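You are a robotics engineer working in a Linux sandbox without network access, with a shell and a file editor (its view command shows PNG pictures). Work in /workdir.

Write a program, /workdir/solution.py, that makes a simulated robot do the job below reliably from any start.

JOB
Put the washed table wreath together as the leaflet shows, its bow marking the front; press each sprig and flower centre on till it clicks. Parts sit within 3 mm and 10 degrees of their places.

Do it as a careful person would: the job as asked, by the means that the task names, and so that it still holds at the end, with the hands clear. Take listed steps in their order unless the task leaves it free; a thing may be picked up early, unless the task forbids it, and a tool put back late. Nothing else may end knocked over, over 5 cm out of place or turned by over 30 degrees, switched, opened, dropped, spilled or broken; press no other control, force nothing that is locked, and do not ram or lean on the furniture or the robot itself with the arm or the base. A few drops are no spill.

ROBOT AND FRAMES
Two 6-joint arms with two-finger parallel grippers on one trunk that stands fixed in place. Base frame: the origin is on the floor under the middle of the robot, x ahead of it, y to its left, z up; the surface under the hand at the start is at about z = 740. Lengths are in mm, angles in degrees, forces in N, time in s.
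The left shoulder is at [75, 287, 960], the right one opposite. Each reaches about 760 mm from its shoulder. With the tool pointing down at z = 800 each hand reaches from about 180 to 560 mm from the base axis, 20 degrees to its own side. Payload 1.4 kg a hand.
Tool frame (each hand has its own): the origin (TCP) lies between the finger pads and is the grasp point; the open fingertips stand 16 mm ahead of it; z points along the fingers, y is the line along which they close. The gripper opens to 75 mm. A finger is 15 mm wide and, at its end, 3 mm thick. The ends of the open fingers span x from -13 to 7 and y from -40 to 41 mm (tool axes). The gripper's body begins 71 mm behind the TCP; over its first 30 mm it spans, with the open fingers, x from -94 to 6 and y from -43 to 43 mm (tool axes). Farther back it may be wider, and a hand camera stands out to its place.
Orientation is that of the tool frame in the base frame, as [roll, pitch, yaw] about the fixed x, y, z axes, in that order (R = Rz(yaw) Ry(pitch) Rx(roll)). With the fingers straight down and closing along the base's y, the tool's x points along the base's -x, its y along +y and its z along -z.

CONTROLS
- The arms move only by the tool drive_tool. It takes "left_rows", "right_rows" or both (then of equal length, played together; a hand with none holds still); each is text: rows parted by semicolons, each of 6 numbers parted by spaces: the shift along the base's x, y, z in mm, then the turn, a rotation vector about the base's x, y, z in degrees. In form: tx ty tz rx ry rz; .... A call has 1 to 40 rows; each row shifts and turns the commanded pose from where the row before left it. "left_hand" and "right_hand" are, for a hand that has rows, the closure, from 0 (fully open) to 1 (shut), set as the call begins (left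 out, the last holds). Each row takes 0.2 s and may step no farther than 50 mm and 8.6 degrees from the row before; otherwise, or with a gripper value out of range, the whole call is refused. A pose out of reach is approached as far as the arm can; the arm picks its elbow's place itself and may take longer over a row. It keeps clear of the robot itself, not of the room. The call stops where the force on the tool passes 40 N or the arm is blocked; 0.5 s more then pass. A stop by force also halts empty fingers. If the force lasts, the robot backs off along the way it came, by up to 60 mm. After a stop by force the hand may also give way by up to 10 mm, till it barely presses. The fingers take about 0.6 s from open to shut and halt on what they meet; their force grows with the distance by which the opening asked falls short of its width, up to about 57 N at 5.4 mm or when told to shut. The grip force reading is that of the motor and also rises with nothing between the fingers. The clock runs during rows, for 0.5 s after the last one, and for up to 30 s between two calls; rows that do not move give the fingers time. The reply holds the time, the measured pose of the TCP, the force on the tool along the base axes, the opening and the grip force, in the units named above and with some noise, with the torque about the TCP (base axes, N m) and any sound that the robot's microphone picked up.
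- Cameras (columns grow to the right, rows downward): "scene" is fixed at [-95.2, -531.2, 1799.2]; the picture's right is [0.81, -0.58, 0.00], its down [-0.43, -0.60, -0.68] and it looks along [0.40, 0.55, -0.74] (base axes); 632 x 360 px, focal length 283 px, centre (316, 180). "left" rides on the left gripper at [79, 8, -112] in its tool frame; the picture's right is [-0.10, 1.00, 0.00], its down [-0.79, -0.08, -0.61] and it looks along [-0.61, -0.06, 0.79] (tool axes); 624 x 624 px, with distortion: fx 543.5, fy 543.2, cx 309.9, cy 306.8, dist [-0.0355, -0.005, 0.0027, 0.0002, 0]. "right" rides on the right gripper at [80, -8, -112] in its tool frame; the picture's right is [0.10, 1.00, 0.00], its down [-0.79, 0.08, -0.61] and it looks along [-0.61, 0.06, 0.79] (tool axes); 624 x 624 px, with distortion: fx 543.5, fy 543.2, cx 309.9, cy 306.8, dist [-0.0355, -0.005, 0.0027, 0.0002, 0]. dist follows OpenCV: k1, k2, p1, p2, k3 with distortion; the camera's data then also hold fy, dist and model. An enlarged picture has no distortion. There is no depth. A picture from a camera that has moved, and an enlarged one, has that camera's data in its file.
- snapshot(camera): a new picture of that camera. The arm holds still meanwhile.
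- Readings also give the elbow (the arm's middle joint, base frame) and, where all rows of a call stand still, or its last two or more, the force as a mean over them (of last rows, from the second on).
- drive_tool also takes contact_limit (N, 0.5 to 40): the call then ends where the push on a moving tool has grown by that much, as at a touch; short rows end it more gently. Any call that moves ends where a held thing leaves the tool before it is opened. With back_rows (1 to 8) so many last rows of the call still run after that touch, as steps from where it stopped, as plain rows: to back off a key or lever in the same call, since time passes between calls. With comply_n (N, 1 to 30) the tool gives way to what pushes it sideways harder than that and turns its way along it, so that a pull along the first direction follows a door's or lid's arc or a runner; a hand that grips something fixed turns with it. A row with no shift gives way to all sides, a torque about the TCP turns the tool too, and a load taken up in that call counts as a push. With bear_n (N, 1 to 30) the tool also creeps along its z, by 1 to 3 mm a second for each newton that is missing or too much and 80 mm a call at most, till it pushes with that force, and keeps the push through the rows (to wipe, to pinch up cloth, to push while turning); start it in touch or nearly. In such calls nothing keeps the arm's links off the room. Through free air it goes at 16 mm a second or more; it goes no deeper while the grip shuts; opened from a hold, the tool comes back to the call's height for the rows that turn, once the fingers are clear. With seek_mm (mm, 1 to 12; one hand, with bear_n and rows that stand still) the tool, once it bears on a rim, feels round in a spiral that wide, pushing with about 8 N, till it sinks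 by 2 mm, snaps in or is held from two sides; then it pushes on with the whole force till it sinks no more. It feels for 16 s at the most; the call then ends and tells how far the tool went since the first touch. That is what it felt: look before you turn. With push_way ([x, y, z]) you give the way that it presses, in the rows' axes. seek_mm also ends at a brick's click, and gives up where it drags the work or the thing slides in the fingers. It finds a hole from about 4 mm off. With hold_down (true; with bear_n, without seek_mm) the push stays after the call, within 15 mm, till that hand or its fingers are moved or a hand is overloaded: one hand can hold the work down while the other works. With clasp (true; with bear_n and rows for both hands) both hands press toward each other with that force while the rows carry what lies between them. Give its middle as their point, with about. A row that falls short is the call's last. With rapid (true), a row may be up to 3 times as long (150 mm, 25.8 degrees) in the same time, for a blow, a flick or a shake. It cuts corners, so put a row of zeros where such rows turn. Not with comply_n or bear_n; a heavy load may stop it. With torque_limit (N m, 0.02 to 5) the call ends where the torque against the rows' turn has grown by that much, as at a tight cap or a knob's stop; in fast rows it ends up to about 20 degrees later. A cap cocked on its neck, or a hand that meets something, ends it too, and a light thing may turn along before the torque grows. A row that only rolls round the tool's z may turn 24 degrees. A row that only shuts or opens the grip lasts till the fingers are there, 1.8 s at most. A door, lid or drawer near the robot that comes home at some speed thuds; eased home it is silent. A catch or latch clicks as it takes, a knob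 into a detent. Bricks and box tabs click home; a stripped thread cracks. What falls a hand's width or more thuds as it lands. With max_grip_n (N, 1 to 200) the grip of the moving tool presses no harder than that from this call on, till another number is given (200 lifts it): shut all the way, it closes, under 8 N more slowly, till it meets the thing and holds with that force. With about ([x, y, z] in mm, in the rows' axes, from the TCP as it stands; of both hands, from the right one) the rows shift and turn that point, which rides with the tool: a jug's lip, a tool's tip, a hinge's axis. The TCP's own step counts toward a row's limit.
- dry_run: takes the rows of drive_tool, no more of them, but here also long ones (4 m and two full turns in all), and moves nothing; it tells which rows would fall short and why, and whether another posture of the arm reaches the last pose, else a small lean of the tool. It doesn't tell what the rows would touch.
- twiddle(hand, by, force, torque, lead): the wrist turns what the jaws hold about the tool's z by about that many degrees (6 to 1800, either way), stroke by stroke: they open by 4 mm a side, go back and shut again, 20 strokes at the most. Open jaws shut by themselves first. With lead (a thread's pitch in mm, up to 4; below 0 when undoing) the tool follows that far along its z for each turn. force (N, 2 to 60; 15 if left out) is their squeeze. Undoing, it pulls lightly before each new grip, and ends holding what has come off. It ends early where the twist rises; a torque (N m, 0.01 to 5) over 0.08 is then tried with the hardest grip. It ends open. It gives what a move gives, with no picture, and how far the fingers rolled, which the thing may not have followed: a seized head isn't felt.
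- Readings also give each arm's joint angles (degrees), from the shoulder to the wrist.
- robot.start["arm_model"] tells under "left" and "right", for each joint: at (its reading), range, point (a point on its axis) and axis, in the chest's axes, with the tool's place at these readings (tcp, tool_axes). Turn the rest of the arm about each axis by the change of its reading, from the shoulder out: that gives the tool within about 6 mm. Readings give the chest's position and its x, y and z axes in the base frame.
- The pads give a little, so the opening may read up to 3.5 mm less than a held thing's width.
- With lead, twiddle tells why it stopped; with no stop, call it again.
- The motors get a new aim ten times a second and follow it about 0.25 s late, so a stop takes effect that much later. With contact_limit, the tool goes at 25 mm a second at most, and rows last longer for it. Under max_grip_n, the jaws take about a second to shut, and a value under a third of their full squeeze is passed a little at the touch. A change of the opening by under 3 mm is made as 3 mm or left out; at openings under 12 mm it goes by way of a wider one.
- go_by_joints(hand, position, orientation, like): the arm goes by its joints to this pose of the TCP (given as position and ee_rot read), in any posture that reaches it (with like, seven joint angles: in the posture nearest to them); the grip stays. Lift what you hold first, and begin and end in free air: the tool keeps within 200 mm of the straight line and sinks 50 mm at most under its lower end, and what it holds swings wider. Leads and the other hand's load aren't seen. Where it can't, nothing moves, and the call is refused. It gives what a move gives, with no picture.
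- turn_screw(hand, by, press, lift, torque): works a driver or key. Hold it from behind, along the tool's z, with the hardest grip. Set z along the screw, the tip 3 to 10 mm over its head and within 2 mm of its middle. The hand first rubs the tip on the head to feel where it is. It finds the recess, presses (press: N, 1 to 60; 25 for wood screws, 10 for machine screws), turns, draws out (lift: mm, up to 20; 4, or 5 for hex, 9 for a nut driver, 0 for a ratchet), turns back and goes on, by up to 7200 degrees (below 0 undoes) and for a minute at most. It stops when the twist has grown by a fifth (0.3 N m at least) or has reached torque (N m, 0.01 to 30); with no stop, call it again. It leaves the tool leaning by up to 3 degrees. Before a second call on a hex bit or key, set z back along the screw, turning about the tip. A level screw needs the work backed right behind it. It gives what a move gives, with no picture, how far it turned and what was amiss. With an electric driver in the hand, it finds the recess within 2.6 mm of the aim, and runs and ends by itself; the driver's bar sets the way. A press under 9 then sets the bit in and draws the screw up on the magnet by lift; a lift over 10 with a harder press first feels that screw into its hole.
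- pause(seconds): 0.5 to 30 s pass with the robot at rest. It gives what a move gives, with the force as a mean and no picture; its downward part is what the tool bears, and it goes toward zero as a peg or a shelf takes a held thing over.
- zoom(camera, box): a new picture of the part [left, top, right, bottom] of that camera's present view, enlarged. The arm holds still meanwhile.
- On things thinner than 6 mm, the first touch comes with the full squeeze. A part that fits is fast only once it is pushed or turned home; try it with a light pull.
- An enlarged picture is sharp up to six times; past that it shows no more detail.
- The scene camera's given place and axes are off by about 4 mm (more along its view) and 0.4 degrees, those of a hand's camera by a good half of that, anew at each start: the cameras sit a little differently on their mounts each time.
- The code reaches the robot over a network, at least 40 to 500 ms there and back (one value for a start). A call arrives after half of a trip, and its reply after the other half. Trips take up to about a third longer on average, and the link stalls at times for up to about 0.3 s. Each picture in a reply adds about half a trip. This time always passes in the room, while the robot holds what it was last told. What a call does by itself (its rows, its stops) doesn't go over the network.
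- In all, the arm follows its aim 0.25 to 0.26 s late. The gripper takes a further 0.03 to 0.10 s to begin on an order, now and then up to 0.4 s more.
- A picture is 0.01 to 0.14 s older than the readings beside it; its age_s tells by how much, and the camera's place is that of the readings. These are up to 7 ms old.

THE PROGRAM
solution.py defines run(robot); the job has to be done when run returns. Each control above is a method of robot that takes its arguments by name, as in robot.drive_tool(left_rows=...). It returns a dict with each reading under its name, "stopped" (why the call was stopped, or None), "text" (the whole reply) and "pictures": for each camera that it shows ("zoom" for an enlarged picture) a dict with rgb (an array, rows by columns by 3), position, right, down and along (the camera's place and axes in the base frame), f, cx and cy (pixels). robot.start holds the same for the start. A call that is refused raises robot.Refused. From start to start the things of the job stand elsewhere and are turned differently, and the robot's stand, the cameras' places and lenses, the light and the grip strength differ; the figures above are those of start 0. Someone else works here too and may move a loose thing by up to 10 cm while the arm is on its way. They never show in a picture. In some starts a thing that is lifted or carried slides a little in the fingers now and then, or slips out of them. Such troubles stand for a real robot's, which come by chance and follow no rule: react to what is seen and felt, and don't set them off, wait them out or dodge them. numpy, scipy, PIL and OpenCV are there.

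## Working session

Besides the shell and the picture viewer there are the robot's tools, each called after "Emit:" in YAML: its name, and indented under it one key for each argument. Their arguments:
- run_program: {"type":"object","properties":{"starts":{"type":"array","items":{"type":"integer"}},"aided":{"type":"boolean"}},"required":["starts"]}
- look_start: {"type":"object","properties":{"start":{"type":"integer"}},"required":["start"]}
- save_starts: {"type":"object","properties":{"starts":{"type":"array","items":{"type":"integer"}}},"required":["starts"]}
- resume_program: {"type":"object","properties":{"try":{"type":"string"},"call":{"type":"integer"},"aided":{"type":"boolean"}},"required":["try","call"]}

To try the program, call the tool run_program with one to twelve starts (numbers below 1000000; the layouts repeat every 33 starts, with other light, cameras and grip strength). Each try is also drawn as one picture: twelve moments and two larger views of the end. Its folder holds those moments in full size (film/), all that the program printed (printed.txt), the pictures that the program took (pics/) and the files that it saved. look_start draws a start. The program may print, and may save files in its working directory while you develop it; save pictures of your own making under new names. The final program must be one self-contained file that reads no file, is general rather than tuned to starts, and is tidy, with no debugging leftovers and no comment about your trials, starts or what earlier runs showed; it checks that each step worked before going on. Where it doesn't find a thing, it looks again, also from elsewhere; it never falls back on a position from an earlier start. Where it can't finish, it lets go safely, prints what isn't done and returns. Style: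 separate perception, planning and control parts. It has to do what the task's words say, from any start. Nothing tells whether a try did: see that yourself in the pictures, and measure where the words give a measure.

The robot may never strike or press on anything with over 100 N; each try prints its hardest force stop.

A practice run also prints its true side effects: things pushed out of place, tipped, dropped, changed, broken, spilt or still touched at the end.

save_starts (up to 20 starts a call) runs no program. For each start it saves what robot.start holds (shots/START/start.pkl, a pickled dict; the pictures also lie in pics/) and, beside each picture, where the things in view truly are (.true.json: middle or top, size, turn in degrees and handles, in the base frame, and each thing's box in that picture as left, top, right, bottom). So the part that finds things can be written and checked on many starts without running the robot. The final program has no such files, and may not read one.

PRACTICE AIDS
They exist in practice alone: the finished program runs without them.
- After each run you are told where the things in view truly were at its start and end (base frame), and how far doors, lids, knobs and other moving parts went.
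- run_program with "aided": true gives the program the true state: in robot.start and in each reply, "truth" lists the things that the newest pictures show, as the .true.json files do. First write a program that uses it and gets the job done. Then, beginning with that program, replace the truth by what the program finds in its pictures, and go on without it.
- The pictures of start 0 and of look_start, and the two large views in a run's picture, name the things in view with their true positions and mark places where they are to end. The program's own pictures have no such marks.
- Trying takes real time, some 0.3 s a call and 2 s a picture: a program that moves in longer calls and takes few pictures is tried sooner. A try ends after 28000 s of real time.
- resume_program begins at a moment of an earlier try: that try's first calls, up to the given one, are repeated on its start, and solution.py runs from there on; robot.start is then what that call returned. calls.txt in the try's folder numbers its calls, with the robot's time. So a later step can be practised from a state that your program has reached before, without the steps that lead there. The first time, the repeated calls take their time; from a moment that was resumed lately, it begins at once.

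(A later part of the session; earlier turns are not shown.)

```bash
cd /workdir && cat src/55_holds.py; cat dev.py
```

```text
# ======================================================================================
# PLANNING: how to hold a part, hand it over, and bring it to its seat
# ======================================================================================

SPINS = np.arange(0.0, 360.0, 15.0)
RISE = 62.0
HOVER = 50.0
PRESS_RISE = 28.0
BACK_OFF = 60.0
WIDE_OPEN = 75.0


@dataclass(frozen=True)
class Hold:
    """The part's axis, at this height, passes through a point (x, z) between the pads. At pitch 0 the
    fingers come from the part's top, at 90 from its side; leaning by 90 they close on its two ends."""
    width: float
    height: float
    pitch: float
    point: tuple
    cost: float = 0.0
    lean: float = 0.0

    def tools(self, spins):
        """The tool in the part's frame, turned about the part's axis by these angles."""
        rotation = tool_down(spins, self.pitch, self.lean)
        return pose(self.height * Z - rotation @ [self.point[0], 0, self.point[1]], rotation)


class ActualHold:
    """The hold that an arm really has on its part."""

    def __init__(self, arm):
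        self.width, self.tool, self.cost = arm.hold.width, inverse(arm.in_hand), 0.0

    def tools(self, spins):
        return pose(rotation=turn(Z, spins)) @ self.tool


def tip_hold(width, tips, pitch, cost):
    """A hold from above with the fingertips this far over the part's underside."""
    aside = np.clip(pitch / 10, -3, 3)
    return Hold(width, tips + (6.5 - abs(aside)) * abs(np.sin(np.radians(pitch))), pitch, (aside, 16.0), cost + (pitch / 25)**2)


HOLDS = {
    "candle": [Hold(50, 64, pitch, (0, 6), (pitch / 30)**2) for pitch in (0, 15, 30, 45, -15)],
    "flower": [tip_hold(48, tips, pitch, cost) for tips, cost in ((-2, 0), (1.5, 2)) for pitch in (0, 10, 20, 30, 38, 45, -12)],
    "centre": [tip_hold(18, tips, pitch, cost) for tips, cost in ((3.5, 0), (7, 4)) for pitch in (0, 10, 20, 30, 38, 45, -12)],
    "sprig": [Hold(32, height, pitch, (0, 8), cost) for height, cost in ((22, 0), (36, 1), (49, 0)) for pitch in range(-165, 181, 15)],
}

# Ways to fetch a sprig that lies awkwardly: askew, with the very fingertips, or by its two ends.
ROUGH_HOLDS = [Hold(width, 36, side * pitch, (0, ahead), 1 + (lean / 22)**2 + (ahead - 8) / 2, sense * lean)
               for width, lean in ((32, 0), (38, 15), (47, 30), (62, 45)) for sense in ((-1, 1) if lean else (1,))
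               for side in (-1, 1) for pitch in (37, 43, 50, 60, 75, 90, 105, 120, 130, 137, 143) for ahead in (8, 13)]
ROUGH_HOLDS += [Hold(61, 30.5, pitch, (0, 9), 4, lean) for lean in (-90, 90) for pitch in (0, 7)]

# How the shut fingertips stand over a part's top, to press it home.
OVER_TOP = 4.0
PRESSES = {family: [Hold(0, SHAPES[family][-1][1] + OVER_TOP, pitch, (np.sign(pitch) * 6.0, 16.0)) for pitch in (-10, 10, 18, 26, 35)]
           for family in ("sprig", "centre")}


@dataclass
class Grip:
    """An arm's way to take a part from where it rests, or to put it there."""
    arm: Arm
    hold: Hold
    spin: float
    opening: float
    cost: float


def strain(arm, joints):
    """How awkward a posture is."""
    stretch = (np.maximum(0, 40 - joints[..., 2]) / 6)**2
    return np.maximum(0, 20 - arm.margin(joints))**2 / 60 + (joints[..., 5] / 75)**2 + ((joints[..., 4] - 90) / 35)**2 + stretch


def find_grips(arm, frame, holds, world, rise, without=None, slacks=(15, 9)):
    """For each hold, the best way to have the fingers on a part in this frame, coming straight down."""
    tools = frame @ np.concatenate([hold.tools(SPINS) for hold in holds])
    index = np.flatnonzero(tools[:, 2, 2] < -0.35)
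    joints = arm.solve(shifted(tools[index, None], np.array([0, 10, 25, rise])[:, None] * Z))
    reachable = arm.margin(joints).min(1, initial=99) > 3
    index, joints = index[reachable], joints[reachable]
    best = {}
    for width in {hold.width for hold in holds}:
        chosen = np.array([holds[i // len(SPINS)].width == width for i in index], bool)
        postures = joints[chosen].reshape(-1, 6)

        def gaps(opening):
            balls = arm.balls(postures, opening)
            groups = (world.floors(), world.fixtures(), world.part_solids(without), world.surroundings())
            return np.array([clearance(*balls, solids, 12.0) for solids in groups] + [arm.own_gap(postures)]).reshape(5, -1, 4).min(2)
        shut = gaps(width) if chosen.any() else None
        for opening in {min(width + slack, WIDE_OPEN) for slack in slacks if chosen.any()}:
            floor, fixed, loose, room, own = np.minimum(shut, gaps(opening))
            costs = (strain(arm, joints[chosen]).max(1) + np.maximum(0, 6 - fixed)**2 / 3 + np.maximum(0, 6 - loose)**2 / 4
                     + np.maximum(0, 12 - room)**2 / 10 + np.maximum(0, 1.2 - floor) * 6 + np.maximum(0, 14 - opening + width) / 2)
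            for i, cost, fine in zip(index[chosen], costs, (floor > 0.3) & (fixed > -1) & (loose > -6) & (room > 2) & (own > 0)):
                hold = holds[i // len(SPINS)]
                if fine and (hold not in best or cost + hold.cost < best[hold].cost):
                    best[hold] = Grip(arm, hold, SPINS[i % len(SPINS)], opening, cost + hold.cost)
    return sorted(best.values(), key=lambda grip: grip.cost)


def seat_grips(arm, seat, world, holds=None):
    holds = holds or [hold for hold in HOLDS[FAMILY[seat.kind]] if abs(hold.pitch) < 50 and (hold.height > 40 or hold.width != 32)]
    grips = find_grips(arm, seat.frame(world.ring), holds, world, seat.depth + HOVER, slacks=(9,))
    for grip in grips:
        grip.cost += (angle_between(grip.hold.tools(0.0)[:3, 2], -Z) / 36)**4
    return sorted(grips, key=lambda grip: grip.cost)


def plan_presses(seat, arms, world):
    """Ways to press on the part on this seat, the best first: near at hand, and with little twist on the joints."""
    frame = seat.frame(world.ring)
    grips = [grip for arm in arms for grip in find_grips(arm, frame, PRESSES[FAMILY[seat.kind]], world, PRESS_RISE, slacks=(0,))]
    for grip in grips:
        joints = grip.arm.solve(frame @ grip.hold.tools(grip.spin))
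        grip.cost += (np.abs(grip.arm.yielding(joints, frame[:3, 3])).max() / 0.2)**2 + travel(grip.arm.joints, joints) / 12
    return sorted(grips, key=lambda grip: grip.cost)


@lru_cache(maxsize=None)
def meeting_gaps(hand, hold, other_hold):
    """For each spin of a second gripper on a part that this hand holds, how far the two stay apart
    while the second comes in open, and while the first lets go and leaves."""
    def balls(hand, tools, width, back):
        centres, radii = gripper_balls(hand, round(width))
        return apply(tools, centres - back * Z), radii
    first, second, other = hold.tools(0.0), other_hold.tools(SPINS), HANDS[1 - HANDS.index(hand)]
    gaps = ball_gap(*balls(hand, first, hold.width, 0), *balls(other, second, other_hold.width, 0))
    near = gaps > 3
    for back in (0, 15, 35) if near.any() else ():
        coming = ball_gap(*balls(hand, first, hold.width, 0), *balls(other, second[near], min(other_hold.width + 18, 75), back))
        going = ball_gap(*balls(hand, first, min(hold.width + 12, 75), back), *balls(other, second[near], other_hold.width, 0))
        gaps[near] = np.min([gaps[near], coming, going], 0)
    return gaps


def meeting_cost(hand, hold, other_hold):
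    if abs(hold.height - other_hold.height) < 18:
        return np.inf
    gap = meeting_gaps(hand, hold, other_hold).max()
    return 6 + max(0, 12 - gap)**2 / 8 if gap > 3.5 else np.inf


@dataclass
class Meeting:
    """Where one hand passes a part to the other."""
    giver: Arm
    taker: Arm
    hold: Hold
    spin: float
    joints: np.ndarray


def plan_meeting(giver, giver_hold, taker, hold, world):
    """A place in the air where both arms reach the part with ease and stay clear of each other."""
    gaps = meeting_gaps(giver.hand, giver_hold, hold)
    spins = np.flatnonzero(gaps > 3.5)
    spots = np.stack(grid((320, 380, 440), (-90, -20, 50, 120), (915, 965, 1020)), 1)
    turns = tool_down(*grid(np.arange(0, 360, 20), np.arange(-15, 106, 15), np.arange(-60, 61, 20)))
    tools = pose(spots[:, None], turns[None]).reshape(-1, 4, 4)
    gives = giver.solve(tools)
    easy = giver.margin(gives) > 8
    tools, gives = tools[easy], gives[easy]
    others = (tools @ inverse(giver_hold.tools(0.0)))[:, None] @ hold.tools(SPINS[spins])
    takes = taker.solve(others)
    costs = (strain(giver, gives) + (tools[:, 2, 3] - 915) / 70)[:, None] + strain(taker, takes) + np.maximum(0, 12 - gaps[spins])**2 / 8
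    solids, back = world.solids(), pose(-BACK_OFF * Z)
    for i, k in zip(*np.unravel_index(np.argsort(np.where(taker.margin(takes) > 8, costs, np.inf), axis=None)[:300], costs.shape)):
        give, take = np.array([gives[i], giver.solve(tools[i] @ back)]), np.array([takes[i, k], taker.solve(others[i, k] @ back)])
        if min(giver.margin(give).min(), taker.margin(take).min()) < 5:
            continue
        links = min(ball_gap(*giver.link_balls(give[0]), *taker.balls(take[0], 50)), ball_gap(*taker.link_balls(take[0]), *giver.balls(give[0], 50)))
        room = gaps_at(taker, take[1:], giver.solids(give[0], giver_hold.width), WIDE_OPEN)[0]
        if links > 15 and room > 5 and min(gaps_at(giver, give, solids, 50, limit=30).min(), gaps_at(taker, take, solids, 50, limit=30).min()) > 22:
            return Meeting(giver, taker, hold, SPINS[spins[k]], gives[i])
    return None


@dataclass
class Errand:
    """A part's way: one hand picks it, it may change hands, and it ends on a seat or on a spare spot of the table."""
    part: Part
    pick: Grip
    meetings: list
    put: Grip
    seat: Seat = None
    spot: np.ndarray = None


def chains(pick, put):
    """Ways from a pick to a put, as (cost, the holds taken in changing hands)."""
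    if pick.arm is put.arm and pick.hold == put.hold:
        return [(pick.cost + put.cost, [])]
    if pick.hold not in HOLDS["sprig"]:
        return []
    hand = pick.arm.hand
    if pick.arm is not put.arm:
        return [(pick.cost + put.cost + meeting_cost(hand, pick.hold, put.hold), [put.hold])]
    other = HANDS[1 - HANDS.index(hand)]
    return [(pick.cost + put.cost + meeting_cost(hand, pick.hold, hold) + meeting_cost(other, hold, put.hold) + 4, [hold, put.hold])
            for hold in HOLDS["sprig"] if hold.height == 22 and abs(hold.pitch) >= 90 and hold.pitch % 30 == 0]


def best_of_each_height(grips, count):
    return [grip for height in {grip.hold.height for grip in grips} for grip in [g for g in grips if g.hold.height == height][:count]]


def plan_picks(part, holds, arms, world, shunned):
    """The best grips on a part; those that have been tried in vain (part, hand, hold) cost more."""
    picks = []
    for arm in arms:
        grips = find_grips(arm, part.frame, holds, world, RISE, part)
        for grip in grips:
            grip.cost += 4 * shunned.count((part, arm.hand, grip.hold)) + sum(entry[0] is part for entry in shunned)
        picks += best_of_each_height(sorted(grips, key=lambda grip: grip.cost), 6)
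    return picks


def plan_errand(parts, seats, arms, world, shunned):
    """The easiest way to bring one of the parts to one of the seats, or at least nearer to that."""
    puts = {seat: [grip for arm in arms for grip in best_of_each_height(seat_grips(arm, seat, world), 3 if seat.kind in ("berry", "leaf") else 5)] for seat in seats}
    options = [(cost, part, pick, holds, put, seat) for part in parts for pick in plan_picks(part, HOLDS[part.family], arms, world, shunned)
               for seat in seats if seat.kind == part.kind for put in puts[seat] for cost, holds in chains(pick, put) if cost < np.inf]
    errands = []
    for cost, part, pick, holds, put, seat in sorted(options, key=lambda option: option[0])[:25]:
        takers = [arms[(arms.index(pick.arm) + k + 1) % 2] for k in range(len(holds))]
        meetings = [plan_meeting(*step, world) for step in zip([pick.arm] + takers, [pick.hold] + holds, takers, holds)]
        if all(meetings):
            errands.append((cost, Errand(part, pick, meetings, put, seat)))
            break
    if not errands or errands[0][0] > 26:
        errands += plan_staging(parts, [put for grips in puts.values() for put in grips], arms, world, shunned)
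    if not errands:
        in_the_way = [other for other in world.loose if other not in parts and min(norm(other.middle - part.middle) for part in parts) < 190]
        errands = plan_staging(in_the_way, None, arms, world, shunned)
    if not errands:
        raise NoWay(f"no way found to bring a {parts[0].kind} part to its place")
    return min(errands, key=lambda pair: pair[0])[1]


def spare_spots(world, arms, count):
    """Free places in the trays and on the bare table between them and the ring, the nearest to these arms first."""
    edges = [apply(tray, rectangle(TRAY_HALF)) for tray in world.trays] + [apply(world.ring, hoops((0, PLATE_RADIUS), count=16))]
    hull = cv2.convexHull(np.vstack(edges)[:, :2].astype(np.float32))
    spots = world.bare[np.array([cv2.pointPolygonTest(hull, spot[:2], True) > 12 for spot in world.bare], bool)]
    spots = spots[cKDTree(world.bare).query_ball_point(spots, 32.0, return_length=True) >= 28]
    inner = np.stack(grid(np.arange(-108, 109, 12), np.arange(-63, 64, 9), [TRAY_Z]), 1)
    spots = np.vstack([spots] + [apply(tray, inner) for tray in world.trays])
    spots = spots[clearance(spots[:, None] + 5 * Z, 0.0, world.fixtures() + world.part_solids(), 40.0) > 34]
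    chosen = []
    for spot in spots[np.argsort(np.max([norm((spots - arm.kinematics.base)[:, :2]) for arm in arms], 0))]:
        if len(chosen) < count and all(norm(spot - other) > 45 for other in chosen):
            chosen.append(spot)
    return chosen


def plan_staging(parts, puts, arms, world, shunned):
    """Ways, with their costs, to set one of the parts down where it is easier to take on to one of the puts.
    Without puts the farthest part is only to be got out of the way."""
    picks = {part: plan_picks(part, HOLDS[part.family] + ROUGH_HOLDS * (not part.upright), arms, world, shunned) for part in parts}
    ranked = sorted(filter(picks.get, parts), key=lambda part: min(grip.cost for grip in picks[part]) if puts else -part.middle[0])
    found, bound = [], np.inf
    for part in ranked[:2 if puts else 1]:
        tilt, height = RESTS[part.family][-1 if part.family in ("sprig", "flower") else 0]
        for spot, yaw in product(spare_spots(world, arms, 7), range(0, 360, 45) if tilt else [0]):
            frame = resting_frames(part.family, np.r_[spot + height * Z, yaw, tilt])
            ways = [(pick.cost + down.cost + 10, pick, down) for arm in arms for own in [[pick for pick in picks[part] if pick.arm is arm]] if own
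                    for down in find_grips(arm, frame, [pick.hold for pick in own], world, RISE, part, (12,)) for pick in own if pick.hold == down.hold]
            cost, pick, down = min(ways, key=lambda way: way[0], default=(np.inf, None, None))
            if cost < bound and puts:
                again = [grip for arm in arms for grip in best_of_each_height(find_grips(arm, frame, HOLDS[part.family], world, RISE, part, (15,)), 3)]
                cost += min((onward for grip in again for put in puts for onward, _ in chains(grip, put)), default=np.inf)
            if cost < bound:
                found, bound = [(cost, Errand(part, pick, [], down, spot=frame))], cost
                if cost < pick.cost + (24 if tilt else 15):
                    return found
    return found


def plan_setting_down(arm, world):
    """A spare spot for what the arm holds, as the part's frame there and the arm's grip.
    If the fingers reach below the part, it is let go a little above the spot."""
    family, options = arm.held.family, []
    for spot in spare_spots(world, [arm], 12):
        for tilt, height in RESTS[family][-1:] if family == "flower" else RESTS[family]:
            for yaw, lift in zip(*grid(range(0, 360, 45) if tilt else [0], (0, 5, 12))):
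                frame = resting_frames(family, np.r_[spot + (height + lift) * Z, yaw, tilt])
                options += [(grip.cost + lift + 12 * (family == "sprig" and not tilt), frame, grip)
                            for grip in find_grips(arm, frame, [ActualHold(arm)], world, RISE, slacks=(12,))]
        if options and min(option[0] for option in options) < 8:
            break
    if not options:
        raise NoWay(f"no spare spot found for a {arm.held.kind} part")
    return min(options, key=lambda option: option[0])[1:]


class Search:
    """Where the seat may be, around the place aimed at, given the spots at which the part didn't go on."""

    def __init__(self, spread, capture):
        self.spots = np.stack(grid(*[np.arange(-7, 7.1, 0.5)] * 2, [0]), 1)
        self.chance = (1 + (norm(self.spots) / spread)**2 / 4)**-3
        self.capture = capture

    def caught(self, spots):
        return 0.92 / (1 + np.exp(np.minimum((norm(self.spots - spots[..., None, :]) - self.capture) / 0.25, 50)))

    def best(self):
        return self.spots[(self.caught(self.spots) @ self.chance).argmax()]

    def missed(self, spot):
        self.chance = self.chance * (1 - self.caught(spot * [1, 1, 0]))


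# ---- development hooks (not part of the final program)
import pickle, time, traceback
np.set_printoptions(precision=1, suppress=True, linewidth=200)
DEV = dict(views=[], calls=[], notes=[])
def note(*a):
    line = ' '.join(str(x) for x in a); DEV['notes'].append(line); open('notes.txt', 'a').write(line + '\n')
class Spy:
    def __init__(s, robot): s.robot = robot; s.start = robot.start; s.Refused = robot.Refused; s.n = 0; s.truth = robot.start.get('truth'); DEV['spy'] = s
    def __getattr__(s, name):
        def call(**kw):
            r = getattr(s.robot, name)(**kw); s.n += 1; s.last = r; DEV['time'] = r.get('time_s', DEV.get('time', 0))
            if r.get('truth'): s.truth = r['truth']
            ex = {k: v for k, v in r.items() if k not in ('stopped', 'text', 'time_s', 'truth', 'pictures', 'stops so far', 'head pan, tilt') and not k.startswith(('left_', 'right_', 'chest')) and 'joints allow' not in k}
            if name == 'drive_tool' and (ex or r['stopped']) and ex != {'heard': 'snap'}: note('      ! call', s.n, [f.name for f in traceback.extract_stack()[-7:-2] if f.name not in ('w', 'follow', 'drive')], str(ex or r['stopped'])[:330])
            DEV['calls'].append((s.n, name, {k: v for k, v in r.items() if k not in ('pictures', 'truth', 'text')}))
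            return r
        return call
_look = Driver.look
def look(self, arm, *a, **k):
    v = _look(self, arm, *a, **k)
    pic = dict(next(iter(self.robot.last['pictures'].values()))); pic['rgb'] = cv2.imencode('.png', np.ascontiguousarray(pic['rgb']))[1]
    who = [f.name for f in traceback.extract_stack()[:-1] if f.name not in ('w', 'pictures_from', '<listcomp>', 'look_over')][-1]
    DEV['views'].append(dict(n=self.robot.n, who=who, hand=arm.hand, pic=pic, pose=v.pose, joints=v.joints, truth=self.robot.last.get('truth'), seat=DEV.get('seat'),
        arms={x.hand: dict(tool=x.tool, joints=x.joints, width=x.width, held=x.held and x.held.kind, in_hand=x.in_hand, hold=x.hold and (x.hold.width, x.hold.height, x.hold.pitch, x.hold.point, x.hold.cost, x.hold.lean)) for x in self.arms}, ring=self.world.ring,
        loose=[(p.kind, p.frame) for p in self.world.loose], filled=[[s.filled for s in st] for st in self.world.steps]))
    return v
Driver.look = look
def hs(h): return f"h{h.height:.0f}p{h.pitch}a{h.point[1]:.0f}" + (f"L{h.lean}" if h.lean else "")
def wrap(cls, name, before=None, after=None):
    f = getattr(cls, name) if cls else globals()[name]
    def w(*a, **k):
        b = before(*a, **k) if before else None
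        try: r = f(*a, **k)
        except NoWay as e:
            if not getattr(e, 'told', 0): note('   XX', DEV['spy'].n, name, type(e).__name__, e); e.told = 1
            raise
        if after: after(r, b, *a, **k)
        return r
    setattr(cls, name, w) if cls else globals().__setitem__(name, w)
def true_near(p):
    T = [t for t in (DEV['spy'].truth or []) if 'size' in t]
    if not T: return ''
    t = min(T, key=lambda t: norm(t['centre'] - p.middle)); return f"est-true {p.middle - t['centre'] - DEV.get('off', 0)} tilt {t['tilt']}"
def after_ring(r, b, job):
    T = [t for t in (DEV['spy'].truth or []) if t['name'] == 'wreath ring']
    if T: DEV['off'] = np.r_[job.world.ring[:2, 3] - T[0]['centre'][:2], 0]
    note('ring', job.world.ring[:2, 3], round(bearing(job.world.ring[:3, 0]), 1), 'off', DEV.get('off'))
wrap(Job, 'measure_ring', after=after_ring)
wrap(Job, 'survey', after=lambda r, b, job, *a: note('survey', DEV['spy'].n, dict(Counter(p.kind for p in job.world.loose)), 'trays', len(job.world.trays), 'room', len(job.world.clutter)))
wrap(None, 'plan_errand', after=lambda e, b, *a, **k: note('ERRAND', DEV['spy'].n, f"t{DEV['time']:.0f}", e.part.kind, e.part.middle, 'up' if e.part.upright else 'ly', e.pick.arm.hand[0], hs(e.pick.hold), f"c{e.pick.cost:.0f} o{e.pick.opening}", [hs(m.hold) for m in e.meetings], e.put.arm.hand[0], f"c{e.put.cost:.0f}", 'STAGE' if e.seat is None else ''))
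wrap(Job, 'close_look', before=lambda job, e: e.part.middle, after=lambda r, b, job, e: note('   look', r, e.part.middle - b, true_near(e.part)))
wrap(Job, 'pick_up', after=lambda r, b, job, e: note('   pick', DEV['spy'].n, r, 'w', e.pick.arm.width, r and (e.pick.arm.in_hand[:3, 3] - inverse(e.pick.hold.tools(0.))[:3, 3])))
wrap(Job, 'hand_over', after=lambda r, b, job, m: note('   handed', DEV['spy'].n, 'w', m.taker.width, m.taker.in_hand[:3, 3] - inverse(m.hold.tools(0.))[:3, 3]))
wrap(None, 'locate_held', after=lambda r, b, *a: DEV.update(worth=r[1]))
wrap(Job, 'check_in_hand', before=lambda job, arm, *v: (arm.in_hand, true_near(arm.held)), after=lambda r, b, job, arm, *v: note('   inhand', DEV['spy'].n, round(DEV['worth'], 2), r, b[1], '->', true_near(arm.held), arm.in_hand[:3, 3] - b[0][:3, 3], round(angle_between(arm.in_hand[:3, 2], b[0][:3, 2]), 1)))
def before_aim(job, arm, seat, g): DEV['seat'] = [(i, st.index(seat)) for i, st in enumerate(job.world.steps) if seat in st][0]; return seat.frame(job.world.ring)[:3, 3]
wrap(None, 'locate_ring', after=lambda r, b, v, *a: DEV.update(share=(len(v), round(float(r[1]), 2))))
wrap(Job, 'take_aim', before=before_aim, after=lambda r, b, job, arm, seat, g: note('   aim', DEV['spy'].n, r, DEV['seat'], DEV['share'], 'dseat', seat.frame(job.world.ring)[:2, 3] - b[:2]))
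wrap(Job, 'find_ring_again', before=lambda job: job.world.ring, after=lambda r, b, job: note('REFIND', DEV['spy'].n, (job.world.ring - b)[:2, 3], round(bearing(job.world.ring[:3, 0]) - bearing(b[:3, 0]), 1)))
wrap(Job, 'free_hands')
def guard(job, seats):
    if sum('XX' in n for n in DEV['notes']) > 12 or DEV['time'] > 3000 or max(job.pressed.values(), default=0) > 4: raise SystemError('dev guard')
wrap(Job, 'advance', before=guard)
wrap(Job, 'confirm', after=lambda r, b, job, arm, seat: r or note('   XX confirm', DEV['spy'].n, seat.kind))
wrap(None, 'calibrate', after=lambda r, b, *a: DEV.update(gap=round(r[1], 1)))
wrap(Job, 'sight_ring', after=lambda r, b, *a: note('sight', r is not None, DEV.get('gap')))
wrap(Job, 'let_go', after=lambda r, b, job, arm: note('   XX let_go', DEV['spy'].n, arm.tool[:3, 3]))
wrap(Job, 'take_stock')
def track(job, arm, seat, *a): DEV['track'] = (seat.frame(job.world.ring)[:3, 3], [], arm)
def track_press(job, seat): DEV['track'] = (apply(seat.frame(job.world.ring), SHAPES[FAMILY[seat.kind]][-1][1] * Z), [], None)
_follow = Driver.follow
def follow(self, arm, *a, **k):
    r = _follow(self, arm, *a, **k); t = DEV.get('track'); DEV.setdefault('errs', []).append((self.robot.n, arm.hand, self.servos[arm].goal - arm.joints))
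    if t and (t[2] is None or t[2] is arm):
        at = (arm.held.frame[:3, 3] if arm.held else apply(arm.tool, [6, 0, 16])) - t[0]
        t[1].append(f"[{at[0]:.1f} {at[1]:.1f} {at[2]:.1f}]f{arm.force[2]:.0f}" + ('*' if 'snap' in str(self.robot.last.get('heard')) else '') + ('' if r else '!'))
    return r
Driver.follow = follow
wrap(Job, 'engage', before=track, after=lambda r, b, job, arm, seat, *a: note('   engage', DEV['spy'].n, r, *DEV.pop('track')[1][1:]))
wrap(None, 'plan_presses', after=lambda r, b, seat, *a: DEV.update(pg=r and (lambda g: f"{g.arm.hand[0]} p{g.hold.pitch} c{g.cost:.0f}")(r[min(DEV['job'].pressed[seat], len(r) - 1)])))
wrap(Job, 'press_home', before=track_press, after=lambda r, b, job, seat: note('   press', DEV['spy'].n, seat.clicked, seat.filled, DEV['pg'], *DEV.pop('track')[1][-7:-1]))
wrap(Job, 'run_errand')
wrap(Job, 'set_down', after=lambda r, b, job, arm, f, g: note('   set_down', DEV['spy'].n, f[:3, 3], f[:3, 2]))
wrap(Job, 'search_near', after=lambda r, b, job, spot: note('search', DEV['spy'].n, spot, dict(Counter(p.kind for p in job.world.loose)), 'missing', dict(job.world.wanted() - Counter(p.kind for p in job.world.loose))))
_init = Job.__init__
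def init(self, robot): _init(self, robot); DEV['job'] = self
Job.__init__ = init
_run = run
def run(robot):
    t, w0 = time.process_time(), time.time()
    try: _run(Spy(robot))
    except Exception: note(traceback.format_exc()[-600:]); print('EXC', traceback.format_exc()[-120:])
    finally:
        job = DEV.pop('job'); st = dict(robot.start); spy = DEV.pop('spy'); DEV.pop('track', 0)
        DEV.update(start=st, cal={a.hand: a.errors for a in job.arms}, white={a.hand: a.white for a in job.arms}, ring=job.world.ring)
        pickle.dump(DEV, open('log.pkl', 'wb')); print('cpu', round(time.process_time() - t), 'wall', round(time.time() - w0), 'views', len(DEV['views']), 'calls', spy.n, [sum(s.done for s in st) for st in job.world.steps])
```

```bash
cd /workdir && ls runs | grep 021; cut -c1-260 runs/021_start13/notes.txt | sed -n 1,200p | tail -60
```

```text
021_start12
021_start13
021_start14
021_start15
021_start16
021_start17
021_start18
021_start19
021_start20
021_start21
021_start22
021_start69
survey 68 {'candle': 1, 'berry': 4, 'leaf': 4, 'purple': 2, 'pink': 2, 'centre': 4} trays 2 room 303
ERRAND 68 t160 candle [ 303.9 -251.8  795.4] up r h64p15a6 c0 o65 [] r c3 
   look True [0.5 0.1 1.2] est-true [-2.2 -1.1 -0.4] tilt 0
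   pick 77 True w 48.9 [-1.5  0.  -1.3]
   inhand 83 0.82 True est-true [-0.7 -1.3 -0.1] tilt 1 -> est-true [ 0.6 -1.  -0.6] tilt 1 [-1.7 -1.   0.9] 0.8
   aim 83 True (0, 0) (3, 0.97) dseat [ 0.6 -0.3]
   engage 88 True [-1.7 -2.8 11.4]f0 [0.2 -0.9 12.5]f-1 [0.2 -0.9 7.7]f-2 [-0.3 -1.2 1.2]f0
ERRAND 92 t225 berry [361.1 294.1 774.8] up l h49p0a8 c0 o47 [] l c3 
   look True [1.  0.5 1.3] est-true [2.5 1.2 2.1] tilt 0
   pick 103 True w 29.9 [0.4 0.  0.3]
   inhand 110 0.51 True est-true [ 0.8 -0.5  1.9] tilt 1 -> est-true [0.5 0.  2.9] tilt 1 [ 0.9 -0.  -1. ] 0.5
   aim 110 True (1, 2) (3, 0.78) dseat [-0.2  0.3]
   engage 115 True [0.8 1.3 14.7]f0 [0.2 -0.1 13.5]f-0 [0.6 0.0 6.3]f1 [0.4 -0.1 2.4]f4
   press 131 True True l p10 c12 [-1.1 0.4 15.6]f2 [0.2 0.1 6.2]f-0 [0.3 -1.2 1.8]f1 [-1.0 0.1 1.0]f4 [-2.3 0.2 -2.0]f18* [-0.3 -0.3 1.5]f-3
ERRAND 131 t309 berry [505.4 376.8 775. ] up l h49p15a8 c0 o47 [] l c3 
   look True [-0.9  0.2  1.4] est-true [ 0.9 -0.4  2.4] tilt 0
   pick 142 True w 30.6 [1.9 0.  0.5]
   inhand 146 0.53 True est-true [-0.8  1.4  1.9] tilt 0 -> est-true [-0.6  1.4  0.8] tilt 0 [-0.5  0.2  1.2] 1.2
   aim 146 True (1, 3) (2, 0.86) dseat [-0.6 -0.1]
   engage 152 True [0.4 1.1 15.6]f0 [0.3 -1.0 13.9]f0 [0.8 0.3 13.5]f-0 [0.1 -0.2 7.1]f-1 [-0.6 0.2 0.9]f3
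   press 168 True True l p18 c13 [-0.8 0.6 14.3]f2 [0.2 -1.1 7.2]f-0 [-0.6 -0.9 2.2]f0 [-0.1 -0.9 0.9]f5 [-2.9 0.4 -3.3]f15* [-0.2 -1.2 1.7]f-2
ERRAND 168 t386 berry [451.9 247.  760. ] ly l h22p105a8 c4 o41 ['h49p30a8'] r c3 
   look True [-1.4 -0.4 -0.1] est-true [ 5.9 -0.8 -0. ] tilt 90
   pick 179 True w 30.7 [ 0.7  0.  -0.3]
   inhand 183 0.58 True est-true [-0.9 -3.2  2.2] tilt 35 -> est-true [-0.9 -3.2  2.2] tilt 35 [0. 0. 0.] 0.0
   handed 189 w 30.8 [-1.9  0.  -2.2]
   inhand 196 0.52 True est-true [-2.  -0.8  3.7] tilt 3 -> est-true [-1.8 -1.3  1.3] tilt 3 [ 0.3 -1.2  2.5] 2.6
   aim 196 True (1, 1) (3, 0.98) dseat [ 0.2 -0.5]
   engage 204 True [0.3 -0.3 13.7]f-0 [-0.8 0.4 11.2]f1 [-0.1 1.5 14.3]f0 [-0.4 1.5 12.0]f1 [-1.0 -0.5 14.5]f-0 [-1.2 -0.5 6.0]f0 [-0.8 -0.1 0.9]f5
   press 220 True True r p26 c12 [-1.1 -1.5 15.8]f2 [1.2 -0.3 5.5]f1 [0.6 1.3 3.3]f2 [0.2 1.3 2.3]f5 [-2.0 -0.3 -1.9]f18* [0.4 1.5 2.2]f-1
ERRAND 220 t496 berry [273.2 396.9 759.5] ly l h49p90a8 c3 o41 ['h22p-90a8', 'h49p15a8'] l c3 
   look True [ 2.   0.6 -0.2] est-true [6.6 3.1 0.3] tilt 90
   pick 231 True w 30.6 [-0.4  0.  -0.2]
   inhand 236 0.68 True est-true [ 5.1 -3.3 -0. ] tilt 90 -> est-true [ 5.1 -3.3 -0. ] tilt 90 [0. 0. 0.] 0.0
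   handed 242 w 30.7 [0.9 0.  0.3]
   XX 242 hand_over NoWay the right arm didn't get where it was sent
   XX 242 set_down NoWay the right arm didn't get where it was sent
      ! call 243 ['free_hands', 'let_go', 'withdraw', 'grip'] {'heard': 'thud, thud'}
   XX 245 let_go NoWay the right arm didn't get where it was sent
   XX 245 survey NoWay the right arm didn't get where it was sent
   XX 245 survey NoWay the right arm didn't get where it was sent
   XX 245 survey NoWay the right arm didn't get where it was sent
   XX 245 survey NoWay the right arm didn't get where it was sent
   XX 245 survey NoWay the right arm didn't get where it was sent
   XX 245 survey NoWay the right arm didn't get where it was sent
   XX 245 survey NoWay the right arm didn't get where it was sent
   XX 245 survey NoWay the right arm didn't get where it was sent
   XX 245 survey NoWay the right arm didn't get where it was sent
   XX 245 survey NoWay the right arm didn't get where it was sent
   XX 245 survey NoWay the right arm didn't get where it was sent
   XX 245 survey NoWay the right arm didn't get where it was sent
   XX 245 survey NoWay the right arm didn't get where it was sent
   XX 245 survey NoWay the right arm didn't get where it was sent
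   XX 245 survey NoWay the right arm didn't get where it was sent
   XX 245 survey NoWay the right arm didn't get where it was sent
   XX 245 survey NoWay the right arm didn't get where it was sent
   XX 245 survey NoWay the right arm didn't get where it was sent
   XX 245 survey NoWay the right arm didn't get where it was sent
   XX 245 survey NoWay the right arm didn't get where it was sent
      ! call 246 ['go_home', 'go', 'try_to_go'] {'stopped in row 13 (right hand)': 'the arm was blocked (hand on the other arm); the commanded pose is now the measured one'}
```

```bash
cd /workdir && cat fake.py; cat /tmp/errs.py /tmp/vs.py /tmp/sumr.py
```

```text
"""Offline helpers."""
import pickle,glob,time,sys
for f in sorted(glob.glob('/workdir/src/*.py')): exec(compile(open(f).read(),f,'exec'))
np.set_printoptions(precision=1,suppress=True,linewidth=200)
def load(path):
    path=path if path.endswith('pkl') else glob.glob('/workdir/runs/'+path+'*/log.pkl')[0]
    D=pickle.load(open(path,'rb')); arms=D['arms']={h:Arm(D['start'],h) for h in HANDS}
    for h in HANDS: arms[h].set_errors(D['cal'][h]); arms[h].white=D['white'][h]
    D.setdefault('off',0); return D

def view_of(D,e):
    p=dict(e['pic']); p['rgb']=cv2.imdecode(p['rgb'],1); v=View(p); a=D['arms'][e['hand']]
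    v.arm,v.joints=a,e['joints']; v.tool=a.tool_at(v.joints); v.pose=v.tool@a.mount; v.hidden=gripper_mask(v,v.tool,e['arms'][e['hand']]['width']); return v
def tile(ims,cols,w=620,out='/tmp/m1.png'):
    ims=[cv2.resize(np.ascontiguousarray(i),(w,int(w*ims[0].shape[0]/ims[0].shape[1])),interpolation=cv2.INTER_AREA) for i in ims]
    while len(ims)%cols: ims.append(0*ims[0])
    cv2.imwrite(out,np.vstack([np.hstack(ims[i:i+cols]) for i in range(0,len(ims),cols)])[...,::-1])
PAL=np.array([(0,0,0),(70,70,90),(150,100,50),(200,200,200),(255,240,170),(255,160,0),(255,255,0),(255,120,180),(130,60,255),(255,0,0),(0,255,255),(120,220,0),(0,90,50)],np.uint8)
def mosaic(views,level,xr,yr):
    import warnings; warnings.simplefilter('ignore'); st=[]
    for v in views:
        cells,px,flat=top_down(v,level,xr,yr,1.0)
        ok=v.inside(px)&(sample(v.hidden,px)==0); f=flat/v.arm.white*200; f[~ok]=np.nan; st.append(f)
    return np.clip(np.nan_to_num(np.nanmedian(st,0)),0,255).astype(np.uint8)
def draw_part(im,proj,p,col=(255,0,255)):
    for pts in p.outline(): cv2.polylines(im,[np.round(cv2.convexHull(proj(pts).astype(np.float32))*16).astype(np.int32)],True,col,1,cv2.LINE_AA,4)
def world_of(s):
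    w=pickle.load(open('/workdir/worlds.pkl','rb'))[s]; W=World(); W.ring=w['ring']; W.trays=w['trays']; W.tray_pegs=w['pegs']; W.bare=w['bare']; W.surveyed=True
    W.middle=W.ring[:3,3]; W.room=[Solid(pose((a+b)/2),(b-a)/2) for a,b in w['room']]; W.loose=[Part(k,f) for k,f in w['loose']]
    arms=[Arm(w['start'],h) for h in HANDS]
    for a in arms: a.set_errors(w['cal'][a.hand]); a.joints=a.solve(HOME[a.hand])
    return W,arms
def state_of(D,e):
    """World and arms as they were at this view."""
    W=World(); W.ring=e['ring']; W.loose=[Part(k,f) for k,f in e['loose']]; W.surveyed=True
    for st,fl in zip(W.steps,e['filled']):
        for s,f in zip(st,fl): s.filled=f
    holder=None
    for h,a in D['arms'].items():
        r=e['arms'][h]; a.joints,a.width,a.held=r['joints'],r['width'],None
        if r['held']: a.held=Part(r['held'],None); a.hold=Hold(*r['hold']); a.place_in_hand(r['in_hand']); holder=a
    return W,holder
def groups(D,who):
    out=[]; last=None
    for e in D['views']:
        if e['who']==who:
            if last is None or last['who']!=who or e['n']-last['n']>4 or (who=='take_aim' and e['arms'][e['hand']]['held']): out.append([])
            out[-1].append(e)
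        last=e
    return out
def true_of(D,es,p):
    T=[t for e in es for t in (e['truth'] or []) if 'size' in t]
    return min(T,key=lambda t:norm(t['centre']-p)) if T else None
def crop(v,c,mm,size=400):
    """crop round a point; gives the image and a projector"""
    h=mm*v.scale(c)/2; m=v.project(c); k=size/(2*h)
    im=cv2.warpAffine(v.rgb,np.array([[k,0,-k*(m[0]-h)],[0,k,-k*(m[1]-h)]]),(size,size),flags=cv2.INTER_CUBIC)
    return np.clip(255*(im/255.)**0.7,0,255).astype(np.uint8),lambda p:(v.project(p)-m+h)*k
def dots(im,px,col,r=1):
    for p in px: cv2.circle(im,tuple(np.round(p*8).astype(int).tolist()),r*8,col,-1,cv2.LINE_AA,3)
import pickle,sys,numpy as np
np.set_printoptions(precision=1,suppress=True,linewidth=200)
D=pickle.load(open(f'/workdir/runs/{sys.argv[1]}/log.pkl','rb'))
a,b=int(sys.argv[2]),int(sys.argv[3])
E={e[0]:e for e in D['errs']}
for n,name,r in D['calls']:
    if a<=n<=b:
        e=E.get(n); h=e[1] if e else None
        if h: print(n,name,h,'err',e[2],'J',np.array(r[h+'_joint angles']),'P',np.array(r[h+'_position']),'F',np.array(r[h+'_force']),r['stopped'] or '', [str(v)[:100] for k,v in r.items() if 'joints allow' in k])
        else: print(n,name)
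import sys;sys.path.insert(0,'/workdir')
from fake import *
D=load(sys.argv[1]); a,b=int(sys.argv[2]),int(sys.argv[3]); w=int(sys.argv[4]) if len(sys.argv)>4 else 400
ims=[]
for e in D['views']:
    if a<=e['n']<=b:
        im=cv2.resize(view_of(D,e).rgb,(w,w),interpolation=cv2.INTER_AREA); im=np.clip(255*(im/255.)**0.75,0,255).astype(np.uint8); cv2.putText(im,f"{e['n']} {e['hand']} {e['who']}",(4,14),0,0.45,(255,0,0)); ims.append(im)
tile(ims,min(len(ims),1240//w),w)
import sys,re,glob
for run in sys.argv[1:]:
  for f in sorted(glob.glob('/workdir/runs/'+run+'*/notes.txt')):
    L=open(f).read().split('\n'); print('==',f.split('/')[3]); err=None
    for l in L:
        l=re.sub(r' +',' ',l.replace('est-true','').replace('np.float64','')).replace('[ ','[').replace(' ]',']'); show=False
        if l.startswith('ERRAND'): err=l; show=False
        elif l.startswith(' inhand'):
            v=re.findall(r'\[([^\]]*)\]',l); w=float(l.split()[2])
            show=w<0.35 or 'False' in l or (len(v)>2 and 6<max(abs(float(x)) for x in v[0].split()+v[1].split())<40)
        elif l.startswith(' aim'): show='False' in l or float(re.search(r'\(\d, ([\d.]+)\) d',l).group(1))<0.45 or '(1, 0.' in l
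        elif l.startswith(' engage'):
            show='False' in l or l.count('[')>8; l=l[:18]+f' n{l.count("[")} '+l[-60:]
        elif l.startswith(' press'):
            show='False' in l or l.count('[')>5; l=re.sub(r'\[[-\d.]+ [-\d.]+ ','[',l)
        elif l.startswith((' look',' pick')): show='False' in l
        elif l.startswith((' !',' XX','search','REFIND',' set_down','FINAL')): show=True
        elif l.startswith('survey'): show=int(l.split()[1])>90 or l.count(': 4')!=3 or l.count(': 2')!=2
        if show:
            if err: print(err[7:120]); err=None
            print('  ',l[:170])
```

```bash
cd /workdir && python3 /tmp/errs.py 021_start13 230 247 | cut -c1-220; cut -c1-200 runs/021_start14/notes.txt | grep -n -v -E '^\s+(look True|pick .* True|inhand|aim .* True|engage .* True|press .* True True)' | tail -32 | uniq | cut -c1-200
```

```text
230 drive_tool
231 drive_tool left err [ 0.1  0.5 -0.4  0.6  0.1  0.2] J [-20.4  17.9   0.  121.5  44.1 105.3  24.8] P [287.  412.1 827.9] F [ 0.4  0.2 -3. ]  ['[150.0, -90.0]']
232 drive_tool right err [-0.4  0.5 -0.3  0.3  0.1  0.1] J [  9.   -1.8   0.  106.   77.3  88.6  -9.2] P [ 272.  -269.4  982.6] F [2.1 1.6 1.1]  ['[140.0, -110.0]']
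233 drive_tool left err [ 0.1  0.1  0.  -0.1  0.   0.2] J [31.  30.4  0.  80.5 67.5 90.1 -6.9] P [377.3 115.8 914.6] F [-4.5  3.1 -1.2]  ['[110.0, -130.0]']
234 drive_tool right err [-0.  -0.3  0.3 -0.7 -0.2 -0. ] J [ 64.7  13.5   0.  128.1 -19.2 101.8 -84.7] P [330.8  92.8 936. ] F [-2.3 -2.2  1.3]  ['[210.0, -30.0]']
235 snapshot
236 snapshot
237 drive_tool right err [ 0.  -0.3  0.3  0.3 -0.2  0.3] J [ 64.6  13.5   0.  128.1 -20.3 101.9 -85. ] P [332.2  94.6 939.7] F [-0.9 -1.3  1.4]  ['[210.0, -30.0]']
238 drive_tool right err [-0.2  0.1 -0.2 -0.3 -0.3 -0.1] J [ 62.9  26.4   0.  118.  -22.6 100.4 -85.7] P [362.8 131.5 907.8] F [-2.9 -6.4  1.3]  ['[210.0, -30.0]']
239 drive_tool
240 drive_tool
241 drive_tool left err [ 0.1  0.3 -0.4  0.3  0.4  0.3] J [30.8 30.2  0.  67.3 80.7 89.7 -7.2] P [378.1 115.9 974.2] F [-3.8  1.9 -1.5]  ['[80.0, -130.0]']
242 drive_tool
243 drive_tool
244 drive_tool right err [ 0.1  0.1 -0.5  0.8  0.2  0.2] J [ 62.5  18.8   0.  112.7 -10.4  99.8 -86. ] P [365.1 131.9 970.8] F [ 0.2  1.1 -2.5]  ['[210.0, -30.0]']
245 drive_tool
246 drive_tool right err [0. 0. 0. 0. 0. 0.] J [ 42.    9.1   0.  106.1  12.4  65.7 -70. ] P [ 405.2   51.7 1010.1] F [-3.4 -2.6 -2. ] stopped in row 13 (right hand): the arm was blocked (hand on the other arm); the comm
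247 drive_tool left err [-16.9   3.2  -3.7  34.7  -4.3 -16.8] J [ 18.7  -8.5   0.  112.6  40.6  95.   11. ] P [381.1 197.8 998.9] F [ 17.5 -12.3  -2.3]  ['[130.0, -110.0]']
114:ERRAND 595 t1432 centre [ 488.2 -392.9  748.1] up r h4p10a16 c0 o33 [] r c9 
115:   look False [-9.9 -7.2  0.1] est-true [ 1.  -1.3  0.3] tilt 0
116:ERRAND 599 t1444 centre [ 486.4 -341.   748.5] up r h4p10a16 c0 o33 [] r c9 
117:   XX 603 close_look Moved a centre part is no longer where it was seen
118:survey 632 {'centre': 3} trays 2 room 299
119:ERRAND 632 t1520 centre [ 479.8 -400.5  749.3] up r h4p10a16 c8 o33 [] r c9 
120:   XX 634 close_look NoWay the right arm didn't get where it was sent
121:   XX 637 survey NoWay the right arm didn't get where it was sent
122:   XX 640 survey NoWay the right arm didn't get where it was sent
123:   XX 643 survey NoWay the right arm didn't get where it was sent
124:   XX 646 survey NoWay the right arm didn't get where it was sent
125:   XX 649 survey NoWay the right arm didn't get where it was sent
126:   XX 652 survey NoWay the right arm didn't get where it was sent
127:   XX 655 survey NoWay the right arm didn't get where it was sent
128:   XX 658 survey NoWay the right arm didn't get where it was sent
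129:   XX 661 survey NoWay the right arm didn't get where it was sent
130:   XX 664 survey NoWay the right arm didn't get where it was sent
131:   XX 667 survey NoWay the right arm didn't get where it was sent
132:   XX 670 survey NoWay the right arm didn't get where it was sent
133:   XX 673 survey NoWay the right arm didn't get where it was sent
134:   XX 676 survey NoWay the right arm didn't get where it was sent
135:   XX 679 survey NoWay the right arm didn't get where it was sent
136:   XX 682 survey NoWay the right arm didn't get where it was sent
137:   XX 685 survey NoWay the right arm didn't get where it was sent
138:   XX 688 survey NoWay the right arm didn't get where it was sent
139:   XX 691 survey NoWay the right arm didn't get where it was sent
140:   XX 694 survey NoWay the right arm didn't get where it was sent
141:   XX 697 survey NoWay the right arm didn't get where it was sent
142:   XX 700 survey NoWay the right arm didn't get where it was sent
143:   XX 703 survey NoWay the right arm didn't get where it was sent
144:   XX 706 survey NoWay the right arm didn't get where it was sent
145:   XX 709 survey NoWay the right arm didn't get where it was sent
```

```bash
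cd /workdir && python3 /tmp/errs.py 021_start14 626 642 | cut -c1-200; sed -n 100,114p runs/021_start14/notes.txt | cut -c1-220; python3 /tmp/vs.py 021_start14 595 634 300; ls runs/021_start14 runs/021_start14/film
```

```text
626 snapshot
627 drive_tool right err [-0.1 -0.3 -0.1  0.1 -0.   0. ] J [ 27.2  18.4   0.   69.7  77.5 102.4 -21.3] P [ 407.7 -178.9 1042.4] F [-4.5 -2.8 -2.9]  ['[140.0, -100.0]']
628 snapshot
629 drive_tool right err [ 0.2 -0.4  0.8 -0.3  0.1 -0.3] J [ 19.4  31.    0.   64.1  67.  122.1 -55.5] P [ 516.3 -265.7 1030.2] F [-5.5 -1.1 -2.4]  ['[180.0, -60.0]']
630 snapshot
631 drive_tool right err [ 0.1  0.1  0.1 -0.2  0.1 -0.1] J [ -5.8   9.8   0.   79.2  74.5  98.1 -81.8] P [ 420.  -403.7 1060.2] F [6.7 0.7 3.5]  ['[210.0, -30.0]']
632 snapshot
633 drive_tool left err [-0.   0.7 -0.1  0.   0.1 -0.7] J [-28.5  -2.8   0.  106.3  77.   88.3  -9.7] P [246.8 404.2 984.9] F [ 2.  -0.1  1.1]  ['[110.0, -140.0]']
634 drive_tool left err [-0.   0.6 -0.2  0.1  0.1 -0.2] J [-48.5  -2.7   0.  106.4  77.   88.4 -10. ] P [199.6 462.1 984.4] F [ 0.4 -0.7  0.1]  ['[110.0, -140.0]']
635 drive_tool left err [ 0.1  0.2 -0.1  0.   0.5  0.1] J [  1.7  -2.3   0.  106.3  77.   88.  -10.5] P [274.1 295.6 983.2] F [3.1 1.8 1.5]  ['[110.0, -140.0]']
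636 drive_tool left err [ 0.1  0.3 -0.1  0.1 -0.  -0.2] J [-28.6  -2.4   0.  106.3  76.9  88.6 -10.1] P [246.6 405.5 983.4] F [ 0.5 -0.4  1. ]  ['[110.0, -140.0]']
637 drive_tool left err [-0.2  0.3 -0.2  0.1 -0.1 -0.3] J [-48.3  -2.4   0.  106.3  77.   88.6  -9.9] P [199.7 462.1 983.5] F [ 0.9 -0.5 -0.3]  ['[110.0, -140.0]']
638 drive_tool left err [ 0.   0.  -0.1  0.1  0.2  0.3] J [  1.7  -2.1   0.  106.3  77.   88.3 -10.5] P [274.4 296.6 982.5] F [2.3 0.7 0.2]  ['[110.0, -140.0]']
639 drive_tool left err [ 0.2  0.1 -0.1  0.1 -0.1 -0.2] J [-28.7  -2.3   0.  106.3  76.9  88.5 -10.1] P [246.7 406.  982.9] F [-0.5 -0.1 -0.1]  ['[110.0, -140.0]']
640 drive_tool left err [-0.1  0.2 -0.1  0.  -0.1 -0.2] J [-48.3  -2.4   0.  106.3  77.   88.5 -10.1] P [199.7 462.3 983.3] F [ 0.1 -1.3 -0.6]  ['[110.0, -140.0]']
641 drive_tool left err [ 0.1  0.  -0.3  0.3  0.2  0.4] J [  1.7  -2.1   0.  106.3  76.9  88.2 -10.6] P [274.7 296.8 981.9] F [2.2 1.5 0.8]  ['[110.0, -140.0]']
642 drive_tool left err [-0.2  0.1 -0.1  0.1 -0.3 -0.3] J [-28.3  -2.2   0.  106.3  77.   88.7  -9.9] P [247.  405.3 982.8] F [ 0.6 -0.6 -0.8]  ['[110.0, -140.0]']
   aim 539 True (3, 2) (2, 0.6) dseat [ 0.1 -0.7]
   engage 543 True [0.8 -0.1 17.7]f1 [-0.5 0.1 10.9]f0 [-1.2 0.4 -1.0]f2
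ERRAND 547 t1318 pink [ 610.8 -249.3  757.8] up r h0p38a16 c2 o63 [] r c6 
   look True [-1.3 -0.6  0. ] est-true [ 1.2 -0.  -0.2] tilt 0
   pick 556 True w 46.8 [3.7 0.  0.5]
   inhand 562 0.59 True est-true [0.3 1.  1.2] tilt 1 -> est-true [ 1.2  2.2 -1.1] tilt 1 [ 0.3 -0.4  2.6] 1.5
   aim 562 True (3, 3) (3, 0.86) dseat [-0.3  0.4]
   engage 568 True [-1.1 -0.7 14.9]f-1 [-1.3 -0.3 15.3]f0 [0.1 0.8 16.9]f-1 [0.7 0.9 10.7]f-1 [0.9 1.4 3.8]f2
ERRAND 572 t1377 purple [ 614.5 -160.   757.8] up r h0p38a16 c2 o63 [] r c6 
   look True [-0.5 -0.7  1. ] est-true [ 1.6 -0.8  0.9] tilt 0
   pick 581 True w 43.7 [3.8 0.  0.4]
   inhand 586 0.63 True est-true [ 1.6 -0.6  2.1] tilt 0 -> est-true [ 1.  -0.7  0.1] tilt 0 [ 1.7 -0.   1.1] 0.7
   aim 586 True (3, 0) (2, 0.85) dseat [-0.4 -1.2]
   engage 591 True [-1.2 0.6 19.0]f0 [-0.7 -0.1 17.3]f1 [0.6 0.8 9.1]f-1 [0.5 0.5 -1.1]f1
ERRAND 595 t1432 centre [ 488.2 -392.9  748.1] up r h4p10a16 c0 o33 [] r c9 
runs/021_start14:
calls.txt
film
film.png
log.pkl
notes.txt
pics
printed.txt
solution.py

runs/021_start14/film:
00_0s.png
01_43s.png
02_107s.png
03_173s.png
04_287s.png
05_409s.png
06_638s.png
07_883s.png
08_1087s.png
09_1277s.png
10_1577s.png
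11_1755s.png
```

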